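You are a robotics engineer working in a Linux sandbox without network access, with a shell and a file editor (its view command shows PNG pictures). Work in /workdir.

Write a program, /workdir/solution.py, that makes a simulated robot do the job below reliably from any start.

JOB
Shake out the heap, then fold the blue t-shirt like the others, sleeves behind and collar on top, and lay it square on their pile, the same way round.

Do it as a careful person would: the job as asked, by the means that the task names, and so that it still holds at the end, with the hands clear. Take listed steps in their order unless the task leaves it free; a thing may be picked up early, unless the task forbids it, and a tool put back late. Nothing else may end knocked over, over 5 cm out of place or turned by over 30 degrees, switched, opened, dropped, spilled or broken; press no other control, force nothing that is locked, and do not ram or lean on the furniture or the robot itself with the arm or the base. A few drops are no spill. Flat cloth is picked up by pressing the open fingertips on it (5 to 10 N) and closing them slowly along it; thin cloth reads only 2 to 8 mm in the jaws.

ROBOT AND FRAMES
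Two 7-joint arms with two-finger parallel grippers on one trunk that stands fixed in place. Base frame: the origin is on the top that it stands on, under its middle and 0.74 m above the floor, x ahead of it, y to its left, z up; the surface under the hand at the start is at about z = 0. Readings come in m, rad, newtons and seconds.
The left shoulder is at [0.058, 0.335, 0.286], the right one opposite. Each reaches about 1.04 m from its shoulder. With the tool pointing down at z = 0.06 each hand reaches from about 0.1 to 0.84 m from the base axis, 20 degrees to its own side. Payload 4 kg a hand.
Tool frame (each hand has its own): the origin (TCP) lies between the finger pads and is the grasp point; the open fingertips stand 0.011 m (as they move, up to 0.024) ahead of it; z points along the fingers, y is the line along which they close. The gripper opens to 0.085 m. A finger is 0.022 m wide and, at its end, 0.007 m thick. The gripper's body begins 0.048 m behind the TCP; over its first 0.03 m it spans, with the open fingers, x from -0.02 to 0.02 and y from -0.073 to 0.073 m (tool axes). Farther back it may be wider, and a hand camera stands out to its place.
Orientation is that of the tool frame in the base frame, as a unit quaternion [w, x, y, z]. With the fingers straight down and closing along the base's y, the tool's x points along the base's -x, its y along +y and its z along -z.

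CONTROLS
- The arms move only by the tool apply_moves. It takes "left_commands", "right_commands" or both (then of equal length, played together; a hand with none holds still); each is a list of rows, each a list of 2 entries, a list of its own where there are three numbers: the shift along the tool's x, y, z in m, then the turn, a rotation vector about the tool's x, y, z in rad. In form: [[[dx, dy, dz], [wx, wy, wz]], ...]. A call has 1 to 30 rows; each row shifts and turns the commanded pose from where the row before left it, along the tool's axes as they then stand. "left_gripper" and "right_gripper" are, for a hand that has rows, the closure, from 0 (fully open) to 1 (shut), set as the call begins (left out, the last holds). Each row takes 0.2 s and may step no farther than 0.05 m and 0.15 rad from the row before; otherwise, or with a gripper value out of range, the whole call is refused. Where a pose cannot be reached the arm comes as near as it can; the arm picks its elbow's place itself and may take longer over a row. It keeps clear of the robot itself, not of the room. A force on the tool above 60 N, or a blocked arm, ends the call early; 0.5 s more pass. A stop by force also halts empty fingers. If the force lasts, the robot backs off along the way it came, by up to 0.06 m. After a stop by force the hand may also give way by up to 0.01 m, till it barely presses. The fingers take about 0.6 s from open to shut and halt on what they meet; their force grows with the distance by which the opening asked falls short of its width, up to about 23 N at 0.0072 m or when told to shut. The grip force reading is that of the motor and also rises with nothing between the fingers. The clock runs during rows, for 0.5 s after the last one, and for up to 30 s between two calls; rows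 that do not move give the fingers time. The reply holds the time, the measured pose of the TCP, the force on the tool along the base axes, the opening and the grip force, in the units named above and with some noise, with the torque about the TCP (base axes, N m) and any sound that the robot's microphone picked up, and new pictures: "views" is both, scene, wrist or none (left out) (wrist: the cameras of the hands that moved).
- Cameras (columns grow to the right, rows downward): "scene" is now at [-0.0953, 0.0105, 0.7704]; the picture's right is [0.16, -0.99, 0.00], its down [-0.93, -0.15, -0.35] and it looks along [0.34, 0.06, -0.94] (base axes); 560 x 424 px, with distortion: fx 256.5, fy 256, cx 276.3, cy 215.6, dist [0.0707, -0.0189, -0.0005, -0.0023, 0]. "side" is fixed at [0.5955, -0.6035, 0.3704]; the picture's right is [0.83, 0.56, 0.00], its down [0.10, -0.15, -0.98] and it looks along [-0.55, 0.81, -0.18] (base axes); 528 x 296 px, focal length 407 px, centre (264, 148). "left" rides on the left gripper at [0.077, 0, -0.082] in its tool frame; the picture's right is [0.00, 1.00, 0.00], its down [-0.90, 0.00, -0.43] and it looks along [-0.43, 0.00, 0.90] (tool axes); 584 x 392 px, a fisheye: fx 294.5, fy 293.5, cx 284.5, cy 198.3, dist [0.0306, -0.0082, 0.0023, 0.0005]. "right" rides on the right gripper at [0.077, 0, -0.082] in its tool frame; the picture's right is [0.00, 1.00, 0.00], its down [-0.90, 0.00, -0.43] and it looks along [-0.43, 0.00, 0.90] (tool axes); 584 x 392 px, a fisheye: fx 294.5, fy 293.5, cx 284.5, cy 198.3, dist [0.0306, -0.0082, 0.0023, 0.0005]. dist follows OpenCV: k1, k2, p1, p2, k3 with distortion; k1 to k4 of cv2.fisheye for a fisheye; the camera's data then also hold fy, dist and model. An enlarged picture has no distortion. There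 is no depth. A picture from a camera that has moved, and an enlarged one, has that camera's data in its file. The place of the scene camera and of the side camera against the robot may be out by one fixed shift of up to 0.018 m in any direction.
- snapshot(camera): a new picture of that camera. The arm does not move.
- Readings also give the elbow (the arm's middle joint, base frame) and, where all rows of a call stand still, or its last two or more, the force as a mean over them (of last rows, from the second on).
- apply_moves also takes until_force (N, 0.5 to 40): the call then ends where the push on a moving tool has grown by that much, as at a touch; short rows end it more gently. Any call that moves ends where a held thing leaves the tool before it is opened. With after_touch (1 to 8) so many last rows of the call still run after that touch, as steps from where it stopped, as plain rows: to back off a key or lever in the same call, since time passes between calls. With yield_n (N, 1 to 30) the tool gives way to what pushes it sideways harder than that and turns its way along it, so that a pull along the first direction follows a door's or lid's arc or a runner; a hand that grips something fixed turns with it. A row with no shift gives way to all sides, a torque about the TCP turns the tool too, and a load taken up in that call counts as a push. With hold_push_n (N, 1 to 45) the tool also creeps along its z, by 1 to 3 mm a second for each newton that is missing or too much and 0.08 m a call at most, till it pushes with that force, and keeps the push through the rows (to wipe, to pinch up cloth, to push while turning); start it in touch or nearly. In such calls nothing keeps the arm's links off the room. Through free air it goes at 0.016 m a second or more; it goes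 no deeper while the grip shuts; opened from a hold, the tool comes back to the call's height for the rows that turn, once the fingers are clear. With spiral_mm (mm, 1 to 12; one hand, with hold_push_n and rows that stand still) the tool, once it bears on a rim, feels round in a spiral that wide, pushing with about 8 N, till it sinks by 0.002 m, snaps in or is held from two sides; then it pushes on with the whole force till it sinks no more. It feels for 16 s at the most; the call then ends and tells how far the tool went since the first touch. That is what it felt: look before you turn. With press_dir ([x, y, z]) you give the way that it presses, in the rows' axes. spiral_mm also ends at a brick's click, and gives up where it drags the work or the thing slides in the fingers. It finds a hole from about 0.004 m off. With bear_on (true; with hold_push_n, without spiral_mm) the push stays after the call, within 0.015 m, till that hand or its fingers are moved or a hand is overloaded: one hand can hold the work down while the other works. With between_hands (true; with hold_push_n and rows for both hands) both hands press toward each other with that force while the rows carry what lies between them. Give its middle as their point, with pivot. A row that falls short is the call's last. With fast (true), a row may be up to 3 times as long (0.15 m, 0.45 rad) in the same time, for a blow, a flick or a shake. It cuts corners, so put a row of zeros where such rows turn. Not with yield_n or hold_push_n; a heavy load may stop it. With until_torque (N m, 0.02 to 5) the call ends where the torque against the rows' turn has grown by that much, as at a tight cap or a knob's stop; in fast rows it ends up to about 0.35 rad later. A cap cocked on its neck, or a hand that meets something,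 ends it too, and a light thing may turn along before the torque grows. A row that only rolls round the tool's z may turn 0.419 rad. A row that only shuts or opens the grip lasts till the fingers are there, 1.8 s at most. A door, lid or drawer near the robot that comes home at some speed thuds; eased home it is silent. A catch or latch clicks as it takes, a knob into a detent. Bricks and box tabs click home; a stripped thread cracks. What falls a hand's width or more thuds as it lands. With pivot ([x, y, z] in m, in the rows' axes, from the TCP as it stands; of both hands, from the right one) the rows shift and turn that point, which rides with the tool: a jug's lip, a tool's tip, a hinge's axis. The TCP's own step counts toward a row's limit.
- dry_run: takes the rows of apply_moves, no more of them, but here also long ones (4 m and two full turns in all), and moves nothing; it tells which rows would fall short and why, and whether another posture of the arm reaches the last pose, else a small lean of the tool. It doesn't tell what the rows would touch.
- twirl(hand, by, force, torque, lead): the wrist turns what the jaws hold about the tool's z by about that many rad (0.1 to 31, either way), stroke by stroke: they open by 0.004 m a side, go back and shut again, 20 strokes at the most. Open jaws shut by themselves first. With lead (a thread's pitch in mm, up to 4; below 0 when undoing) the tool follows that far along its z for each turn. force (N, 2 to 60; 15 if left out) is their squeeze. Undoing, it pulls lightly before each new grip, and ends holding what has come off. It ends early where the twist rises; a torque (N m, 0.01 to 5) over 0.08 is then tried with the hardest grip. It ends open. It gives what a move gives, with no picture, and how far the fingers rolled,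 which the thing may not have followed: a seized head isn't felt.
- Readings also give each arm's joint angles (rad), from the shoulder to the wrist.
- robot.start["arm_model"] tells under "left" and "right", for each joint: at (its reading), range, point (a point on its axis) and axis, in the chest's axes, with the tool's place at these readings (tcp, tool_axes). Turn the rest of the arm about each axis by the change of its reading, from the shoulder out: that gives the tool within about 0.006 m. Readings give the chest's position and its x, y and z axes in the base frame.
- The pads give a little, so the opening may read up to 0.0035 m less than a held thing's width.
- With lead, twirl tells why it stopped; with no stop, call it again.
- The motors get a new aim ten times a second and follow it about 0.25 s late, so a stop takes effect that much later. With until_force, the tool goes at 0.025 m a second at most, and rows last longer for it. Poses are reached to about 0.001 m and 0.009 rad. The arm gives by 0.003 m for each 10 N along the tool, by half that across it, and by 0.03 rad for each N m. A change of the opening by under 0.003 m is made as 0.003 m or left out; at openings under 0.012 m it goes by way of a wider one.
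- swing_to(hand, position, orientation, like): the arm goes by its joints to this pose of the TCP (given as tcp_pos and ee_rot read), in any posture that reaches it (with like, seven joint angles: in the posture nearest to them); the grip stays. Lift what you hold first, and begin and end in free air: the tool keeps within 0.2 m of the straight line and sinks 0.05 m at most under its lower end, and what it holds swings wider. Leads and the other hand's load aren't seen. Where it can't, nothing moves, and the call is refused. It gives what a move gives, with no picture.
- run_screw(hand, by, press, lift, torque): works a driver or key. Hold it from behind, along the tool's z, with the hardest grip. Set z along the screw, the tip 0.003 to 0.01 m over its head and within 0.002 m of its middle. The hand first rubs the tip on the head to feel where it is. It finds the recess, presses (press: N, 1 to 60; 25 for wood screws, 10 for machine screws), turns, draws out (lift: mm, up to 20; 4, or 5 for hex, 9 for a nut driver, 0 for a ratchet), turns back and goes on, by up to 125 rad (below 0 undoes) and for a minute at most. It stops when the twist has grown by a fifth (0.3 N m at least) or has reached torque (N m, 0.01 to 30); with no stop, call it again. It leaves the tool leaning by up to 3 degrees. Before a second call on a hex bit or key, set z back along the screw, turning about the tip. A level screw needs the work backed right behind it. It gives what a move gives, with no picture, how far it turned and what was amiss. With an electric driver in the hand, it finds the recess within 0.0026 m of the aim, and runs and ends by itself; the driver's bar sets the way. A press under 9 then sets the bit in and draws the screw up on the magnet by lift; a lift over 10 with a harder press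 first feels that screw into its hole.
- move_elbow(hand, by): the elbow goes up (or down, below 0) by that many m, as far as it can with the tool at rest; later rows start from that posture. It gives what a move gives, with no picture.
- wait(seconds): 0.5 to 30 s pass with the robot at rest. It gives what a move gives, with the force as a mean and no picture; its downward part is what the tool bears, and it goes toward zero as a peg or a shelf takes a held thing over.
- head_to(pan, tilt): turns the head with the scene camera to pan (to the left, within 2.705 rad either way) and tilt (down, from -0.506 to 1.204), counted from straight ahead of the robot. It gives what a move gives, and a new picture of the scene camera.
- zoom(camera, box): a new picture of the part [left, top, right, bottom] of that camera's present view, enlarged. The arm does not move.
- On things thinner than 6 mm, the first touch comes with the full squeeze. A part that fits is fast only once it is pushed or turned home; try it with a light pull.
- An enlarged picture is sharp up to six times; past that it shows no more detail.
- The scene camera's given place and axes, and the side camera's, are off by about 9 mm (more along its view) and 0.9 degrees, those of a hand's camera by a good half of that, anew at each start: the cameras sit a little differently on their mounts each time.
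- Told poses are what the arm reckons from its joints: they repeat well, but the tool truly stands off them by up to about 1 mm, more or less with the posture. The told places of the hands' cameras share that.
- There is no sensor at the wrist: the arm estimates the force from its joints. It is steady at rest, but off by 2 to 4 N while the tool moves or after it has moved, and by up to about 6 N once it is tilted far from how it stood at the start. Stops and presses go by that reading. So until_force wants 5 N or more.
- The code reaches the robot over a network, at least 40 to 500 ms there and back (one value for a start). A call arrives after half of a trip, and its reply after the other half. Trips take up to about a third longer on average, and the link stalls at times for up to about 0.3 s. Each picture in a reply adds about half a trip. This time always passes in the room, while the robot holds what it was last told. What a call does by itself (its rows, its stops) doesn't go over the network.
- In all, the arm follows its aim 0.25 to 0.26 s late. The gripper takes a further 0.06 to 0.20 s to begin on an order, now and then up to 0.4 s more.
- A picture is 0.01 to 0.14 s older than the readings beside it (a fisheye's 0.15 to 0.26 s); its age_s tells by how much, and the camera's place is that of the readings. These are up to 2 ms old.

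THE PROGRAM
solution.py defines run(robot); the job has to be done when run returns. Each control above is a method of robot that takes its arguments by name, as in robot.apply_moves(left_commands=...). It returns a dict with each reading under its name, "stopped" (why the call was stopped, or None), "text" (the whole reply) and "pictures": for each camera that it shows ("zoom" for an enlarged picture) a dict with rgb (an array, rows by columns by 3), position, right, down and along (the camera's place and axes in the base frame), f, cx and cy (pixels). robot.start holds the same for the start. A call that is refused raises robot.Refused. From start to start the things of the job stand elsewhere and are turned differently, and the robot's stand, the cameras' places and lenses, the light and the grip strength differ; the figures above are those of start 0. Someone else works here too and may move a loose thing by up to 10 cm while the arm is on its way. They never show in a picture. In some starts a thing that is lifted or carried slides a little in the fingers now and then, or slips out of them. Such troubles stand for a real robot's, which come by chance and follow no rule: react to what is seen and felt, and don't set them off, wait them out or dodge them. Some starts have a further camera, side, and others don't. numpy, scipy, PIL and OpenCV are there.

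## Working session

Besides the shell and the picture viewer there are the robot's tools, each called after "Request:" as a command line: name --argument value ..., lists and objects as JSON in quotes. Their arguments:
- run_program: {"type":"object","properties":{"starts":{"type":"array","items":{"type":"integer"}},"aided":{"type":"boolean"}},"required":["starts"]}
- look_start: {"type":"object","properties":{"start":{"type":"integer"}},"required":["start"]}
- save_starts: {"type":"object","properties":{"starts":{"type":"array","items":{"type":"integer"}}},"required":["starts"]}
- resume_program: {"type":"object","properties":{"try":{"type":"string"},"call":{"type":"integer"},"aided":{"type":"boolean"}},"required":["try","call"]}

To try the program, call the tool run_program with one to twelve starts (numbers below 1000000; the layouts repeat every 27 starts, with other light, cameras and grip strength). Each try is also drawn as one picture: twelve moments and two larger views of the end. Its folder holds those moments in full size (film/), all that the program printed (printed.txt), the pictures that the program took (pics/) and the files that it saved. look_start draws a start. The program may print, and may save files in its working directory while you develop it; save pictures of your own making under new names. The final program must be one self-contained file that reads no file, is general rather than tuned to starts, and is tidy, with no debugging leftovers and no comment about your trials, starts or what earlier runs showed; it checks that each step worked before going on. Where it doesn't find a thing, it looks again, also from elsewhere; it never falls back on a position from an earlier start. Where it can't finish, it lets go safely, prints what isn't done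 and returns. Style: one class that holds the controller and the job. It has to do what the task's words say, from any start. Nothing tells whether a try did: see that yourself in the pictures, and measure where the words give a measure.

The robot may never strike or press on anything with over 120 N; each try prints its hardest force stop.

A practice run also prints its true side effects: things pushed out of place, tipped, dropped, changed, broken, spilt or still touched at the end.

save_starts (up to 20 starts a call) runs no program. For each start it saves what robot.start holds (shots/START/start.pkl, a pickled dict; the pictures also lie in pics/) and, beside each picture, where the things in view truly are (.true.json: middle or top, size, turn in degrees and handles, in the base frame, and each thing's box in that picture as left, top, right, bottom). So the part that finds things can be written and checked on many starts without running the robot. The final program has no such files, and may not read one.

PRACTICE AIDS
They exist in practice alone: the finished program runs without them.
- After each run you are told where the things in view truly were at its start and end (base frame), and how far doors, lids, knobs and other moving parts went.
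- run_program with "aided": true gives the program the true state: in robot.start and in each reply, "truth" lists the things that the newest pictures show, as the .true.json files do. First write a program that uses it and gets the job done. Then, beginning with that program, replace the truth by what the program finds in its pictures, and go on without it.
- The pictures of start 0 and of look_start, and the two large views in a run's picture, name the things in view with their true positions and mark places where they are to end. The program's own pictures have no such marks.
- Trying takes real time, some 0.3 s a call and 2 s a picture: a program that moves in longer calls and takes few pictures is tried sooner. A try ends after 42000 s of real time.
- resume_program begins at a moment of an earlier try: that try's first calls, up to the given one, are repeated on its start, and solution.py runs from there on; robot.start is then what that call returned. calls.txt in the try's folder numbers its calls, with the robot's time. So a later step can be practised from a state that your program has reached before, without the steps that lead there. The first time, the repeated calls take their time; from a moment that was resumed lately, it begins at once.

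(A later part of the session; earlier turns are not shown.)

View /tmp/a.png

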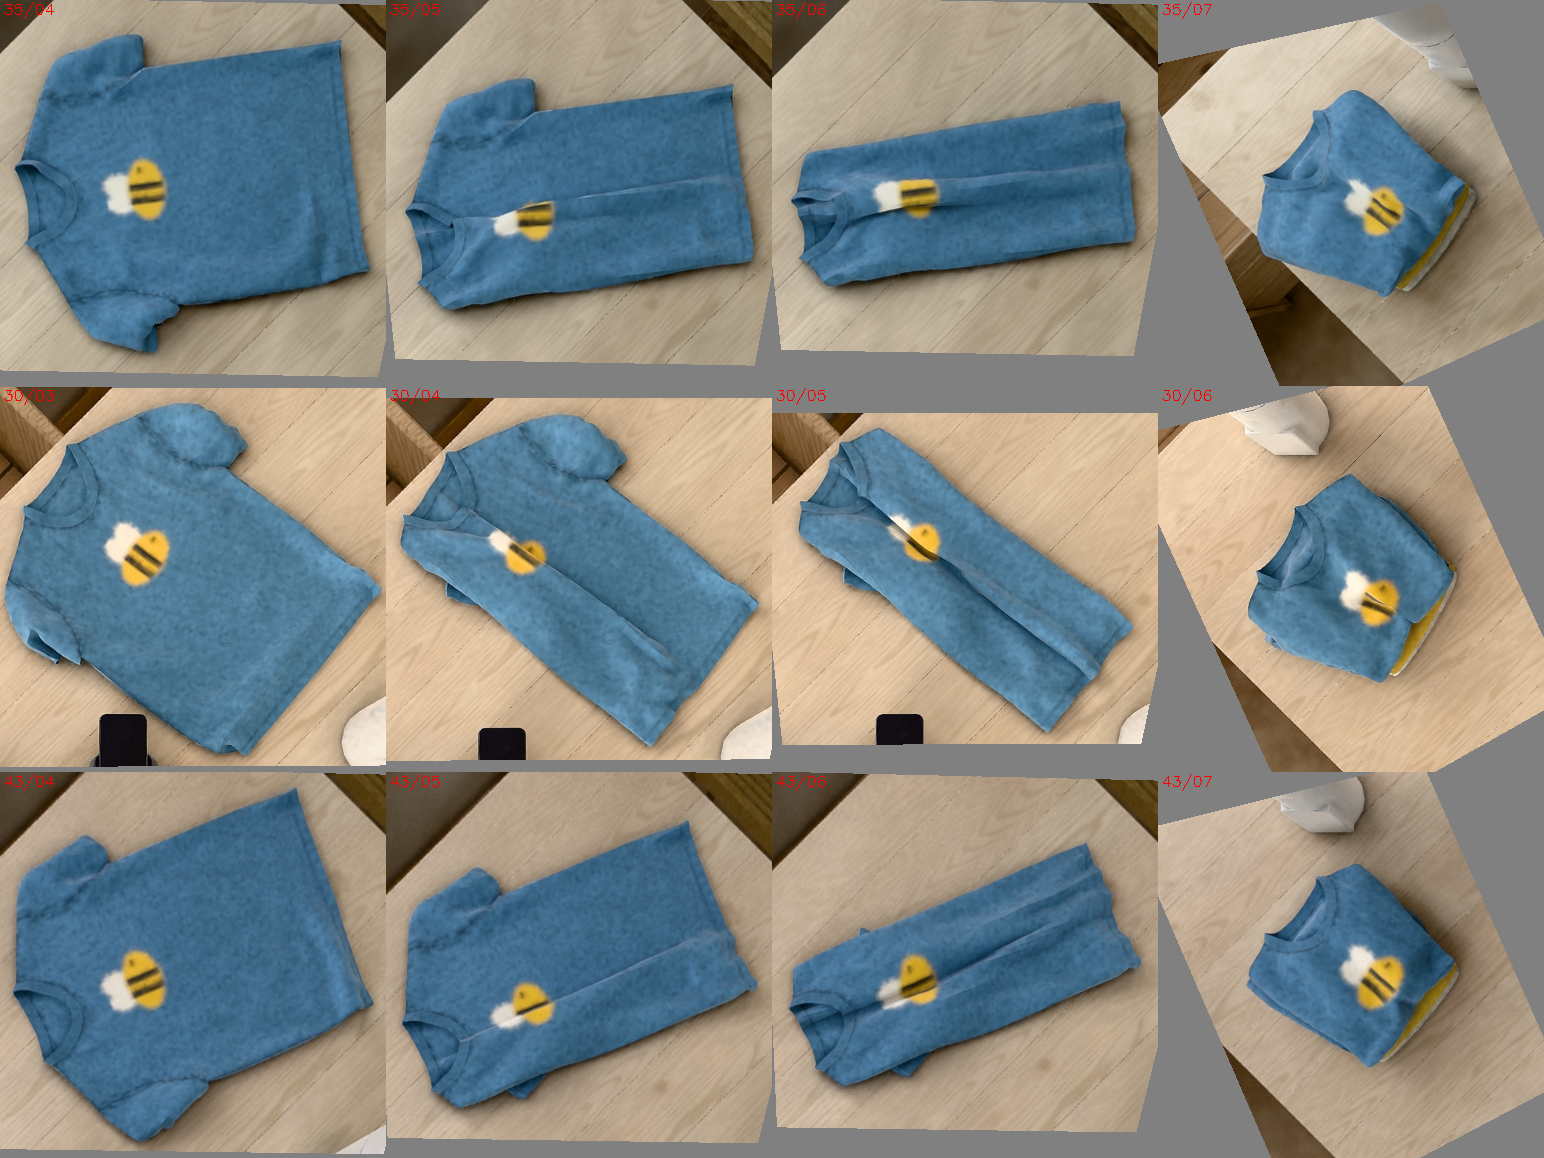

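```bash
cd /workdir/runs; for s in 35 30 43; do grep -E "FLANKS" 010_start$s/log.txt | cut -c1-330; awk '/PLAN.*stacking/{p=1} p' 010_start$s/log.txt | cut -c1-230 | head -64 | grep -vE "swing_to|snapshot|head_to"; echo; done | head -150; ls 010_start30/pics | grep png | tail -32 | tr '\n' ' '
```

```text
  FLANKS [[0.153, 0.154, 0.156, 0.156, 0.156, 0.157, 0.157, 0.156, 0.157, 0.155, 0.155, 0.168, 0.204, 0.207, 0.2, 0.191, 0.185], [0.154, 0.154, 0.155, 0.155, 0.156, 0.156, 0.156, 0.156, 0.157, 0.156, 0.199, 0.203, 0.203, 0.2, 0.194, 0.192, 0.188]]
  FLANKS [[0.079, 0.079, 0.081, 0.084, 0.085, 0.086, 0.087, 0.09, 0.091, 0.092, 0.091, 0.089, 0.089, 0.089, 0.091, 0.094, 0.095], [0.148, 0.147, 0.148, 0.147, 0.147, 0.146, 0.146, 0.146, 0.145, 0.145, 0.145, 0.188, 0.19, 0.188, 0.184, 0.178, 0.174]]
  FLANKS [[0.089, 0.089, 0.089, 0.089, 0.09, 0.091, 0.091, 0.091, 0.09, 0.09, 0.09, 0.089, 0.086, 0.084, 0.085, 0.086, 0.085], [0.091, 0.09, 0.09, 0.089, 0.09, 0.09, 0.09, 0.091, 0.091, 0.091, 0.09, 0.09, 0.089, 0.089, 0.088, 0.088, 0.088]]
  PLAN cost 59 strain 4.6 handicap 0 stacking_plan of 4 4.2s {'llean': '8@16', 'rlean': '15@17', 'smooth': 26}
     l tip [0.3301, 0.5399, 0.23] yaw/lean [1.72, 0.12, -0.06] F [-0.2, -1.1, -0.1] gap 0.02 0.1 [0.2, 0.2, 0.9, 1.9, -0.1, 1.2, 2.2]
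     r tip [0.3299, -0.5405, 0.2306] yaw/lean [5.08, 0.08, 0.05] F [-0.7, -0.9, 1.1] gap 0.0205 0.0 [-0.4, 0.2, 0.2, 1.9, 0.1, 1.2, 2.5]
118 apply_moves[18] follow<follow<set_out clock 342.0 real 14/3827 
     l tip [0.3207, -0.0678, 0.151] yaw/lean [0.14, -0.12, 0.1] F [0.9, -0.7, 0.1] gap 0.04 0.0 [1.2, 0.4, 0.3, 1.8, -0.1, 0.8, 2.1]
     r tip [0.4625, -0.044, 0.1492] yaw/lean [6.43, 0.07, -0.05] F [0.3, 0.4, 2.1] gap 0.0405 0.0 [0.4, 0.6, -0.3, 1.5, 0.1, 1.1, 2.6]
119 apply_moves[3] follow<follow<pinch clock 343.2 real 5/3833 
     l tip [0.3238, -0.0679, 0.0431] yaw/lean [0.16, -0.1, -0.01] F [0.9, -0.4, 1.1] gap 0.04 0.1 [1.2, 0.7, 0.3, 1.8, -0.1, 0.7, 2.1]
     r tip [0.4631, -0.0459, 0.044] yaw/lean [6.44, 0.11, 0.02] F [1.4, 0.4, 0.3] gap 0.0405 0.1 [0.4, 0.8, -0.3, 1.5, 0.2, 0.9, 2.6]
120 apply_moves[2] follow<follow<pinch clock 344.4 real 14/3847 
     l tip [0.3221, -0.0673, 0.0127] yaw/lean [0.17, -0.14, -0.02] F [1.0, -0.7, -0.5] gap 0.04 0.1 [1.3, 0.7, 0.3, 1.8, -0.1, 0.6, 2.0]
     r tip [0.4632, -0.0452, 0.0115] yaw/lean [6.44, 0.11, 0.02] F [-0.1, -1.4, 0.6] gap 0.0405 0.1 [0.4, 0.8, -0.3, 1.5, 0.2, 0.9, 2.6]
121 apply_moves[3] pinch<stack<trial clock 345.7 real 45/3891 
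     l tip [0.3235, -0.0671, 0.0033] yaw/lean [0.17, -0.14, -0.02] F [0.5, 0.5, 0.6] gap 0.04 0.1 [1.3, 0.8, 0.3, 1.8, -0.1, 0.5, 2.0]
     r tip [0.4622, -0.0455, 0.0038] yaw/lean [6.44, 0.11, 0.02] F [-0.3, 0.9, 0.1] gap 0.0405 0.1 [0.4, 0.9, -0.3, 1.6, 0.2, 0.9, 2.6]
     T ([[0.389, -0.26, 0.002], [0.476, -0.257, 0.011], [0.387, 0.063, 0.001], [0.336, 0.063, 0.001]], [0.358, 0.159, 0.01], 0.52, 0.035)
122 apply_moves[4] pinch<stack<trial clock 347.7 real 81/3972 
     l tip [0.3222, -0.0498, 0.0035] yaw/lean [0.16, -0.15, -0.02] F [0.0, -1.1, 8.3] gap 0.0044 8.8 [1.2, 0.7, 0.3, 1.9, -0.1, 0.5, 2.0]
     r tip [0.4601, -0.0244, 0.0041] yaw/lean [6.44, 0.11, 0.02] F [0.8, 0.4, 9.5] gap 0.0071 11.1 [0.5, 0.9, -0.3, 1.5, 0.2, 0.9, 2.5]
     T ([[0.376, -0.23, 0.002], [0.482, -0.218, 0.012], [0.387, 0.062, 0.001], [0.335, 0.062, 0.001]], [0.361, 0.159, 0.003], 0.49, 0.04)
123 apply_moves[14] follow<follow<stack clock 351.1 real 112/4084 
     l tip [0.2943, 0.1097, 0.2868] yaw/lean [0.19, -0.32, 0.03] F [0.2, -1.5, -2.2] gap 0.0039 8.2 [1.7, -0.2, 0.6, 2.0, 0.4, 1.1, 1.7]
     r tip [0.4335, 0.1277, 0.2862] yaw/lean [6.32, -0.15, -0.12] F [0.2, 0.8, 0.7] gap 0.0069 9.4 [0.8, 0.6, -0.3, 1.1, 0.2, 1.3, 2.2]
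     T ([[0.312, 0.105, 0.096], [0.454, 0.122, 0.088], [0.383, 0.113, 0.14], [0.357, 0.102, 0.131]], [0.351, 0.153, 0.082], 0.13, 0.307)
124 apply_moves[30] follow<follow<stack clock 358.3 real 234/4318 
     l tip [-0.1388, 0.5714, 0.2886] yaw/lean [5.61, 0.02, -0.2] F [-0.8, 0.2, -0.2] gap 0.0039 7.0 [2.6, -0.2, -1.0, 1.9, -0.3, 1.2, 0.2]
     r tip [-0.0231, 0.4906, 0.2904] yaw/lean [5.63, -0.11, -0.66] F [0.0, 0.6, 2.4] gap 0.006 7.4 [1.7, 0.8, -0.1, 0.8, 0.4, 0.9, 0.7]
     T ([[-0.161, 0.593, 0.096], [-0.025, 0.491, 0.09], [-0.072, 0.53, 0.152], [-0.122, 0.547, 0.121]], [-0.064, 0.562, 0.082], 0.14, 0.305)
125 apply_moves[1] follow<follow<stack clock 359.6 real 27/4345 
     l tip [-0.1275, 0.6011, 0.2884] yaw/lean [5.59, 0.02, -0.25] F [-0.6, 0.7, 0.6] gap 0.0039 7.1 [2.6, -0.2, -1.1, 1.9, -0.4, 1.2, 0.2]
     r tip [-0.0113, 0.5204, 0.2903] yaw/lean [5.61, -0.13, -0.73] F [0.2, -0.9, 2.3] gap 0.006 7.7 [1.7, 0.9, -0.1, 0.7, 0.4, 0.8, 0.7]
     T ([[-0.143, 0.638, 0.097], [-0.005, 0.538, 0.09], [-0.055, 0.572, 0.154], [-0.103, 0.591, 0.119]], [-0.039, 0.608, 0.086], 0.15, 0.305)
     T ([[-0.157, 0.62, 0.095], [-0.019, 0.516, 0.09], [-0.063, 0.56, 0.154], [-0.116, 0.577, 0.12]], [-0.051, 0.589, 0.082], 0.13, 0.305)
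     T ([[-0.155, 0.622, 0.095], [-0.018, 0.519, 0.09], [-0.062, 0.561, 0.154], [-0.114, 0.579, 0.12]], [-0.05, 0.591, 0.083], 0.14, 0.305)
128 apply_moves[3] follow<follow<stack clock 364.0 real 34/4429 
     l tip [-0.1283, 0.6003, 0.2386] yaw/lean [5.64, -0.02, -0.32] F [0.9, -1.1, 0.3] gap 0.0039 7.3 [2.6, -0.1, -1.2, 2.1, -0.4, 0.9, 0.2]
     r tip [-0.0115, 0.5201, 0.2366] yaw/lean [5.63, -0.12, -0.7] F [-0.1, -1.2, 1.8] gap 0.006 7.4 [1.7, 0.9, -0.1, 0.8, 0.4, 0.8, 0.6]
     T ([[-0.16, 0.62, 0.045], [-0.022, 0.515, 0.038], [-0.066, 0.56, 0.101], [-0.118, 0.579, 0.069]], [-0.057, 0.591, 0.029], 0.14, 0.252)
129 apply_moves[9] follow<follow<stack clock 366.9 real 75/4504 
     l tip [-0.2077, 0.4879, 0.1196] yaw/lean [5.67, 0.03, -0.21] F [0.7, 0.2, -0.4] gap 0.0039 6.9 [2.7, 0.3, -0.9, 2.3, 0.2, 0.5, 0.0]
     r tip [-0.0906, 0.4066, 0.1201] yaw/lean [5.75, 0.02, -0.52] F [0.2, 0.5, 1.5] gap 0.006 7.8 [1.8, 0.9, -0.1, 1.2, 0.3, 0.6, 0.6]
     T ([[-0.169, 0.603, 0.012], [-0.016, 0.505, 0.029], [-0.085, 0.527, 0.047], [-0.127, 0.567, 0.047]], [-0.066, 0.562, 0.002], 0.26, 0.135)
130 apply_moves[5] follow<follow<stack clock 368.8 real 134/4638 
     l tip [-0.2496, 0.4239, 0.0575] yaw/lean [5.69, -0.06, -0.24] F [0.4, -0.4, 1.3] gap 0.0039 7.3 [2.6, 0.6, -0.7, 2.2, 0.3, 0.5, 0.2]
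     r tip [-0.1327, 0.3447, 0.0575] yaw/lean [5.69, 0.15, -0.45] F [0.0, -0.3, 1.0] gap 0.006 7.9 [1.7, 0.9, -0.2, 1.5, 0.3, 0.4, 0.6]
     T ([[-0.186, 0.594, 0.032], [-0.03, 0.489, 0.044], [-0.112, 0.491, 0.047], [-0.139, 0.548, 0.048]], [-0.076, 0.555, 0.043], 0.31, 0.08)
131 apply_moves[5] follow<follow<let_go clock 370.9 real 121/4759 
     l tip [-0.268, 0.401, 0.0723] yaw/lean [5.69, -0.07, -0.29] F [-0.1, 0.0, 0.7] gap 0.0299 0.1 [2.5, 0.6, -0.8, 2.1, 0.2, 0.6, 0.3]
     r tip [-0.1502, 0.32, 0.0708] yaw/lean [5.7, 0.19, -0.41] F [-0.2, 0.3, 1.5] gap 0.0299 0.0 [1.7, 0.8, -0.3, 1.5, 0.3, 0.4, 0.6]
     T ([[-0.185, 0.594, 0.031], [-0.029, 0.489, 0.044], [-0.112, 0.491, 0.047], [-0.139, 0.548, 0.048]], [-0.076, 0.555, 0.043], 0.32, 0.08)
132 apply_moves[30] follow<follow<let_go clock 378.5 real 53/4812 
     l tip [0.3304, 0.2605, 0.2651] yaw/lean [0.58, -0.12, -0.09] F [0.0, -1.0, -0.7] gap 0.0299 0.0 [1.1, -0.1, 0.6, 2.0, 0.2, 1.2, 2.0]
     r tip [0.4892, -0.1956, 0.265] yaw/lean [5.35, -0.03, 0.06] F [-0.9, 0.3, 0.4] gap 0.0299 0.1 [0.3, 0.4, -0.1, 1.5, 0.1, 1.3, 1.8]
133 apply_moves[10] follow<follow<let_go clock 382.0 real 14/4825 
     l tip [0.3298, 0.5402, 0.2293] yaw/lean [1.35, 0.2, -0.43] F [-1.6, 0.4, 2.0] gap 0.0299 0.1 [0.6, 0.3, 1.0, 2.0, 0.3, 1.1, 2.1]
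     r tip [0.3332, -0.5383, 0.2313] yaw/lean [4.41, 0.13, 0.05] F [-2.6, 0.6, 1.5] gap 0.0299 0.1 [-0.3, 0.2, 0.3, 1.8, 0.1, 1.2, 1.8]
135 zoom[] enlarged<look<look clock None real 3/4830 
  LOOK 7 share 0.33 emblem [-0.17827035  0.48701038] {'name': 'blue t-shirt', 'centre': [-0.148, 0.466, 0.055], 'corners': [[-0.124, 0.329, 0.059], [-0.003, 0.475, 0.058], [-0.215, 0.601, 0.041], [-0.267, 0.426, 0.066]], 'top_z': 
['0.19/99', 'ends', '0.66/14', 'hem', '0.71/14', 'hem', '0.99/5', 'tuck', '0.74/7', 'tuck', '0.55/4', 'strip [0.441 0.18 ]', 'on pile [0.222 0.21 ] off [0.011 0.007] turn -0.05']

  FLANKS [[0.149, 0.153, 0.154, 0.155, 0.156, 0.157, 0.157, 0.157, 0.156, 0.155, 0.164, 0.172, 0.181, 0.184, 0.186, 0.179, 0.168], [0.155, 0.153, 0.153, 0.154, 0.155, 0.155, 0.154, 0.153, 0.153, 0.153, 0.191, 0.198, 0.199, 0.2, 0.197, 0.193, 0.173]]
  FLANKS [[0.082, 0.083, 0.086, 0.087, 0.088, 0.089, 0.089, 0.089, 0.089, 0.088, 0.087, 0.087, 0.096, 0.103, 0.105, 0.094, 0.097], [0.151, 0.147, 0.148, 0.147, 0.148, 0.147, 0.145, 0.143, 0.142, 0.14, 0.14, 0.182, 0.185, 0.184, 0.185, 0.179, 0.17]]
  FLANKS [[0.088, 0.089, 0.09, 0.09, 0.09, 0.09, 0.089, 0.088, 0.087, 0.085, 0.082, 0.079, 0.088, 0.096, 0.095, 0.082, 0.085], [0.091, 0.09, 0.088, 0.087, 0.086, 0.086, 0.085, 0.084, 0.084, 0.084, 0.084, 0.085, 0.086, 0.088, 0.091, 0.091, 0.091]]
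  PLAN cost 60 strain 10.4 handicap 0 stacking_plan of 4 2.0s {'llean': '6@16', 'rlean': '21@16', 'rroll': '4@13', 'smooth': 23}
     l tip [0.3302, 0.5398, 0.2302] yaw/lean [4.2, 0.02, -0.05] F [0.6, -0.5, 1.6] gap 0.02 0.0 [0.2, 0.2, 0.9, 1.9, -0.1, 1.1, -0.3]
     r tip [0.33, -0.5401, 0.2298] yaw/lean [1.22, 0.0, 0.05] F [-0.5, 2.1, 0.7] gap 0.02 0.1 [-0.3, 0.1, 0.3, 1.9, 0.0, 1.1, -1.3]
101 apply_moves[18] follow<follow<set_out clock 292.0 real 19/3195 
     l tip [0.2236, -0.0327, 0.1491] yaw/lean [2.5, 0.02, 0.13] F [0.3, 0.4, 0.9] gap 0.04 0.2 [1.1, 0.3, 0.1, 2.0, -0.2, 0.7, -0.3]
     r tip [0.3309, -0.1175, 0.1487] yaw/lean [2.48, 0.05, -0.13] F [-0.7, 0.9, 1.2] gap 0.04 0.1 [0.4, 0.3, -0.2, 2.1, -0.1, 0.8, -1.1]
102 apply_moves[3] follow<follow<pinch clock 293.4 real 8/3203 
     l tip [0.223, -0.0324, 0.0435] yaw/lean [2.47, -0.02, 0.03] F [-1.4, 0.1, 2.0] gap 0.04 0.1 [1.2, 0.6, 0.1, 2.0, -0.1, 0.5, -0.4]
     r tip [0.3325, -0.1179, 0.0441] yaw/lean [2.48, 0.13, -0.1] F [-0.7, 2.9, 1.2] gap 0.04 0.1 [0.4, 0.5, -0.2, 2.1, -0.1, 0.6, -1.1]
103 apply_moves[2] follow<follow<pinch clock 294.5 real 11/3214 
     l tip [0.2224, -0.032, 0.0129] yaw/lean [2.49, -0.06, 0.05] F [0.0, -0.6, 0.3] gap 0.04 0.1 [1.3, 0.6, 0.1, 2.1, -0.1, 0.4, -0.4]
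     r tip [0.3319, -0.1179, 0.0124] yaw/lean [2.48, 0.11, -0.09] F [-1.7, 0.9, 0.7] gap 0.04 0.1 [0.4, 0.6, -0.1, 2.1, -0.1, 0.4, -1.1]
     T ([[0.109, -0.216, 0.007], [0.193, -0.246, 0.01], [0.411, -0.031, 0.001], [0.277, 0.072, 0.001]], [0.407, 0.096, 0.002], 0.51, 0.027)
104 apply_moves[3] pinch<stack<trial clock 295.7 real 23/3237 
     l tip [0.2224, -0.0325, 0.0065] yaw/lean [2.48, -0.07, 0.05] F [-0.7, 0.5, 2.6] gap 0.04 0.0 [1.3, 0.6, 0.1, 2.1, -0.1, 0.3, -0.4]
     r tip [0.3307, -0.1174, 0.0061] yaw/lean [2.48, 0.11, -0.09] F [0.1, 3.4, 0.7] gap 0.04 0.0 [0.4, 0.6, -0.1, 2.1, -0.1, 0.4, -1.1]
     T ([[0.109, -0.216, 0.007], [0.194, -0.246, 0.01], [0.411, -0.031, 0.001], [0.277, 0.072, 0.001]], [0.407, 0.096, 0.002], 0.51, 0.026)
105 apply_moves[4] pinch<stack<trial clock 297.7 real 43/3280 
     l tip [0.2357, -0.0172, 0.0037] yaw/lean [2.49, -0.07, 0.05] F [-0.7, -0.4, 4.6] gap 0.0022 7.7 [1.2, 0.6, 0.1, 2.1, -0.1, 0.3, -0.4]
     r tip [0.3428, -0.1009, 0.0042] yaw/lean [2.48, 0.11, -0.09] F [-2.0, 0.1, 8.9] gap 0.0044 9.0 [0.5, 0.6, -0.1, 2.1, -0.1, 0.5, -1.1]
     T ([[0.122, -0.196, 0.007], [0.229, -0.233, 0.008], [0.412, -0.032, 0.001], [0.278, 0.075, 0.001]], [0.41, 0.096, 0.002], 0.5, 0.031)
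106 apply_moves[14] follow<follow<stack clock 301.1 real 79/3359 
     l tip [0.3309, 0.1076, 0.2892] yaw/lean [2.59, -0.39, -0.03] F [-0.4, -1.0, 1.3] gap 0.0022 7.4 [1.5, -0.1, 0.5, 2.0, 0.4, 1.1, -0.6]
     r tip [0.4412, 0.0238, 0.2865] yaw/lean [2.47, -0.09, -0.09] F [0.7, 2.0, -0.8] gap 0.0041 7.6 [0.7, 0.4, 0.0, 1.3, -0.0, 1.3, -1.4]
     T ([[0.282, 0.092, 0.07], [0.447, 0.012, 0.087], [0.396, 0.037, 0.134], [0.332, 0.108, 0.128]], [0.423, 0.107, 0.081], 0.16, 0.302)
107 apply_moves[26] follow<follow<stack clock 307.4 real 138/3496 
     l tip [-0.1686, 0.3821, 0.2871] yaw/lean [8.84, -0.05, -0.07] F [-1.2, -1.5, 1.8] gap 0.0022 7.7 [2.2, -0.2, -0.9, 2.0, -0.2, 1.4, -2.4]
     r tip [-0.0467, 0.3133, 0.2872] yaw/lean [2.58, 0.06, -0.3] F [-1.0, 2.6, -0.5] gap 0.0037 5.8 [1.7, 0.6, -0.1, 1.0, 0.1, 1.2, -2.3]
     T ([[-0.231, 0.365, 0.069], [-0.049, 0.289, 0.085], [-0.097, 0.314, 0.132], [-0.182, 0.379, 0.127]], [-0.091, 0.374, 0.075], 0.16, 0.3)
     T ([[-0.223, 0.38, 0.066], [-0.042, 0.302, 0.084], [-0.092, 0.323, 0.131], [-0.177, 0.389, 0.127]], [-0.082, 0.389, 0.079], 0.16, 0.3)
     T ([[-0.222, 0.381, 0.066], [-0.04, 0.304, 0.084], [-0.091, 0.324, 0.131], [-0.176, 0.391, 0.127]], [-0.081, 0.39, 0.079], 0.16, 0.3)
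110 apply_moves[3] follow<follow<stack clock 311.5 real 77/3691 
     l tip [-0.1689, 0.3816, 0.2372] yaw/lean [8.83, -0.07, -0.13] F [-1.5, 0.5, 1.8] gap 0.0022 7.4 [2.1, -0.1, -0.9, 2.1, -0.2, 1.2, -2.4]
     r tip [-0.0479, 0.3082, 0.2403] yaw/lean [2.58, 0.03, -0.3] F [1.3, 3.0, 1.1] gap 0.0037 5.8 [1.7, 0.6, -0.1, 1.2, 0.1, 1.0, -2.3]
     T ([[-0.228, 0.367, 0.019], [-0.044, 0.292, 0.038], [-0.098, 0.31, 0.085], [-0.18, 0.381, 0.078]], [-0.083, 0.378, 0.029], 0.17, 0.253)
111 apply_moves[9] follow<follow<stack clock 314.2 real 117/3808 
     l tip [-0.238, 0.2588, 0.1194] yaw/lean [2.6, -0.12, -0.21] F [0.0, 0.5, 2.1] gap 0.0022 7.3 [2.2, 0.5, -0.8, 2.0, 0.2, 0.9, -2.5]
     r tip [-0.1162, 0.1911, 0.1195] yaw/lean [2.65, 0.13, -0.1] F [-1.1, 1.6, 0.8] gap 0.0037 5.9 [1.7, 0.6, -0.2, 1.5, 0.0, 0.8, -2.4]
     T ([[-0.22, 0.351, 0.002], [-0.028, 0.251, 0.007], [-0.111, 0.281, 0.047], [-0.192, 0.361, 0.042]], [-0.1, 0.367, 0.002], 0.28, 0.132)
112 apply_moves[5] follow<follow<stack clock 316.2 real 108/3916 
     l tip [-0.2761, 0.1918, 0.058] yaw/lean [2.64, -0.1, -0.27] F [0.0, 0.1, 2.2] gap 0.0022 7.1 [2.2, 0.7, -0.6, 1.9, 0.2, 0.9, -2.3]
     r tip [-0.1549, 0.1242, 0.0585] yaw/lean [2.63, 0.28, 0.0] F [0.3, 2.2, 2.0] gap 0.0037 5.5 [1.6, 0.7, -0.3, 1.7, -0.1, 0.6, -2.3]
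     T ([[-0.223, 0.356, 0.002], [-0.03, 0.248, 0.007], [-0.122, 0.276, 0.05], [-0.216, 0.325, 0.065]], [-0.117, 0.333, 0.049], 0.3, 0.088)
113 apply_moves[5] follow<follow<let_go clock 318.5 real 96/4012 
     l tip [-0.2898, 0.1656, 0.0714] yaw/lean [2.63, -0.09, -0.29] F [-1.4, -0.4, 2.0] gap 0.0303 0.1 [2.2, 0.7, -0.6, 1.8, 0.2, 1.0, -2.3]
     r tip [-0.17, 0.097, 0.0708] yaw/lean [2.63, 0.32, 0.04] F [0.6, 3.7, 1.3] gap 0.0296 0.0 [1.6, 0.7, -0.4, 1.8, -0.2, 0.7, -2.3]
     T ([[-0.223, 0.356, 0.002], [-0.03, 0.248, 0.007], [-0.122, 0.277, 0.049], [-0.214, 0.328, 0.065]], [-0.116, 0.334, 0.044], 0.31, 0.086)
114 apply_moves[30] follow<follow<let_go clock 326.0 real 31/4043 
     l tip [0.3071, 0.2674, 0.2583] yaw/lean [3.66, -0.04, -0.08] F [0.0, -0.4, 1.2] gap 0.0303 0.1 [1.1, -0.2, 0.7, 2.1, 0.2, 1.2, -1.1]
     r tip [0.4486, -0.2399, 0.2583] yaw/lean [1.67, 0.0, 0.0] F [-0.4, 2.7, 0.4] gap 0.0296 0.0 [0.4, 0.2, 0.2, 1.7, -0.1, 1.2, -1.6]
115 apply_moves[9] follow<follow<let_go clock 329.2 real 8/4051 
     l tip [0.3306, 0.5396, 0.2281] yaw/lean [4.38, 0.2, -0.38] F [-0.7, 0.7, 2.6] gap 0.0303 0.0 [0.6, 0.3, 1.1, 2.0, 0.2, 1.1, -0.8]
     r tip [0.3312, -0.5395, 0.231] yaw/lean [0.83, 0.08, 0.03] F [-2.0, 2.2, 1.5] gap 0.0296 0.1 [-0.1, 0.2, 0.6, 1.9, -0.0, 1.2, -1.6]
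117 zoom[] enlarged<look<look clock None real 2/4055 
  LOOK 6 share 0.32 emblem [-0.19417595  0.2046948 ] {'name': 'blue t-shirt', 'centre': [-0.171, 0.243, 0.055], 'corners': [[-0.15, 0.11, 0.054], [-0.024, 0.242, 0.049], [-0.237, 0.368, 0.015], [-0.295, 0.205, 0.05]], 'top_z': 0.0
['0.18/99', 'ends', '0.67/15', 'hem', '0.96/5', 'tuck', '0.74/7', 'tuck', '0.54/6', 'strip [0.444 0.174]', 'on pile [0.216 0.222] off [ 0.01 -0.  ] turn -0.09']
  PLAN cost 5 strain 0.0 handicap 0 basin_plan of 7 0.3s {'smooth': 5}
     r tip [0.3295, -0.5403, 0.2295] yaw/lean [3.04, -0.03, -0.05] F [-0.6, 2.2, 1.8] gap 0.0296 0.0 [-0.9, 0.2, -0.2, 1.9, -0.0, 1.1, 0.6]

  FLANKS [[0.151, 0.152, 0.153, 0.155, 0.156, 0.157, 0.157, 0.157, 0.157, 0.157, 0.165, 0.172, 0.18, 0.19, 0.191, 0.193, 0.187], [0.155, 0.155, 0.156, 0.156, 0.156, 0.155, 0.156, 0.155, 0.156, 0.155, 0.183, 0.2, 0.199, 0.195, 0.19, 0.188, 0.181]]
  FLANKS [[0.087, 0.087, 0.088, 0.088, 0.09, 0.09, 0.091, 0.091, 0.091, 0.091, 0.09, 0.087, 0.086, 0.097, 0.107, 0.104, 0.089], [0.149, 0.15, 0.151, 0.15, 0.149, 0.149, 0.149, 0.149, 0.149, 0.148, 0.148, 0.188, 0.192, 0.19, 0.185, 0.18, 0.178]]
  FLANKS [[0.084, 0.084, 0.085, 0.086, 0.087, 0.088, 0.089, 0.089, 0.088, 0.087, 0.085, 0.083, 0.084, 0.095, 0.101, 0.089, 0.083], [0.09, 0.089, 0.089, 0.089, 0.088, 0.088, 0.088, 0.088, 0.088, 0.088, 0.088, 0.088, 0.089, 0.095, 0.09, 0.09, 0.089]]
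  PLAN cost 55 strain 10.1 handicap 0 stacking_plan of 4 3.3s {'llean': '5@17', 'rlean': '20@17', 'rroll': '4@13', 'smooth': 20}
     l tip [0.3299, 0.5397, 0.2296] yaw/lean [2.15, 0.07, -0.02] F [-1.4, 0.7, -0.5] gap 0.02 0.0 [0.2, 0.2, 1.0, 1.9, -0.1, 1.2, 1.8]
     r tip [0.3307, -0.5406, 0.2298] yaw/lean [2.37, 0.04, 0.04] F [0.7, -0.8, 0.8] gap 0.02 0.1 [-0.4, 0.1, 0.2, 1.9, 0.0, 1.1, -0.1]
118 apply_moves[20] follow<follow<set_out clock 320.7 real 18/3726 
     l tip [0.3004, -0.1629, 0.1521] yaw/lean [0.39, -0.02, 0.11] F [0.4, -1.3, -1.6] gap 0.0547 0.1 [1.2, 0.6, 0.2, 1.5, -0.2, 1.0, 1.8]
     r tip [0.432, -0.1084, 0.1499] yaw/lean [3.53, 0.02, -0.03] F [1.0, -0.1, -0.3] gap 0.0552 0.2 [0.3, 0.5, -0.2, 1.8, 0.1, 0.9, -0.2]
119 apply_moves[3] follow<follow<pinch clock 322.6 real 9/3736 
     l tip [0.3025, -0.164, 0.0439] yaw/lean [0.4, -0.02, -0.0] F [-1.9, 0.9, -1.3] gap 0.0547 0.1 [1.3, 0.8, 0.2, 1.4, -0.2, 0.9, 1.8]
     r tip [0.432, -0.1094, 0.0439] yaw/lean [3.54, 0.08, 0.03] F [0.1, 0.2, 1.9] gap 0.0552 0.1 [0.4, 0.7, -0.2, 1.8, 0.1, 0.8, -0.3]
120 apply_moves[2] follow<follow<pinch clock 323.7 real 17/3753 
     l tip [0.302, -0.1634, 0.0121] yaw/lean [0.4, -0.06, -0.03] F [0.9, 0.3, 0.2] gap 0.0552 0.0 [1.3, 0.9, 0.3, 1.5, -0.2, 0.8, 1.7]
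     r tip [0.4328, -0.1089, 0.0122] yaw/lean [3.53, 0.1, 0.04] F [0.3, -1.1, 0.6] gap 0.0552 0.0 [0.4, 0.7, -0.2, 1.8, 0.2, 0.7, -0.3]
     T ([[0.403, -0.352, 0.002], [0.463, -0.318, 0.005], [0.387, -0.016, 0.003], [0.231, -0.059, 0.002]], [0.282, 0.065, 0.002], 0.52, 0.03)
121 apply_moves[3] pinch<stack<trial clock 324.9 real 39/3792 
     l tip [0.3019, -0.1637, 0.0031] yaw/lean [0.4, -0.06, -0.03] F [0.2, -0.5, 0.3] gap 0.0552 0.2 [1.3, 0.9, 0.2, 1.5, -0.2, 0.8, 1.7]
     r tip [0.4317, -0.1091, 0.0066] yaw/lean [3.53, 0.1, 0.04] F [0.8, 0.0, 1.5] gap 0.0552 0.0 [0.4, 0.8, -0.2, 1.8, 0.2, 0.7, -0.3]
     T ([[0.403, -0.352, 0.002], [0.462, -0.318, 0.005], [0.387, -0.016, 0.003], [0.231, -0.059, 0.002]], [0.282, 0.065, 0.002], 0.52, 0.03)
122 apply_moves[5] pinch<stack<trial clock 326.4 real 61/3853 
     l tip [0.2937, -0.1423, 0.0039] yaw/lean [0.4, -0.07, -0.02] F [1.9, -2.8, 5.5] gap 0.0072 8.3 [1.3, 0.8, 0.2, 1.6, -0.2, 0.7, 1.7]
     r tip [0.4228, -0.0845, 0.0027] yaw/lean [3.53, 0.09, 0.04] F [2.4, -3.6, 9.8] gap 0.004 13.8 [0.5, 0.8, -0.2, 1.8, 0.1, 0.7, -0.3]
     T ([[0.374, -0.324, 0.002], [0.447, -0.29, 0.006], [0.389, -0.014, 0.003], [0.23, -0.059, 0.002]], [0.28, 0.063, 0.002], 0.49, 0.034)
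123 apply_moves[14] follow<follow<stack clock 329.9 real 129/3982 
112_left.png 112_right.png 112_scene.png 113_left.png 113_right.png 113_scene.png 114_left.png 114_right.png 116_scene.png 117_zoom.png 122_scene.png 126_left.png 126_right.png 126_scene.png 127_left.png 127_right.png 127_scene.png 128_scene.png 129_scene.png 130_left.png 130_right.png 130_scene.png 131_left.png 131_right.png 131_scene.png 132_left.png 132_right.png 132_scene.png 133_left.png 133_right.png 136_scene.png 137_zoom.png 
```

```bash
cd /workdir/dev; cat sheet.py
```

```text
import sys,cv2,numpy as np,glob
def sheet(paths,out='/tmp/a.png',cols=3,w=520):
    ims=[]
    for p in paths:
        im=cv2.imread(p); im=cv2.resize(im,(w,int(w*0.72)),interpolation=cv2.INTER_AREA); cv2.putText(im,p.split('/')[-3][-7:]+'/'+p.split('/')[-1][:-4],(3,14),0,0.5,(0,0,255),1); ims.append(im)
    while len(ims)%cols: ims.append(ims[0]*0)
    cv2.imwrite(out,np.vstack([np.hstack(ims[i:i+cols]) for i in range(0,len(ims),cols)]))
if __name__=='__main__':
    run=sys.argv[1]; sheet([f'/workdir/runs/{run}/pics/{n}.png' for n in sys.argv[2].split(',')],cols=int(sys.argv[3]) if len(sys.argv)>3 else 3,w=int(sys.argv[4]) if len(sys.argv)>4 else 520)
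```

```bash
cd /workdir/dev; python3 sheet.py 010_start30 126_left,126_right,126_scene,127_left,127_right,129_scene,130_left,130_right,130_scene,131_left,131_right,131_scene,132_left,132_right,133_right 3 480
```

```text
(no output)
```

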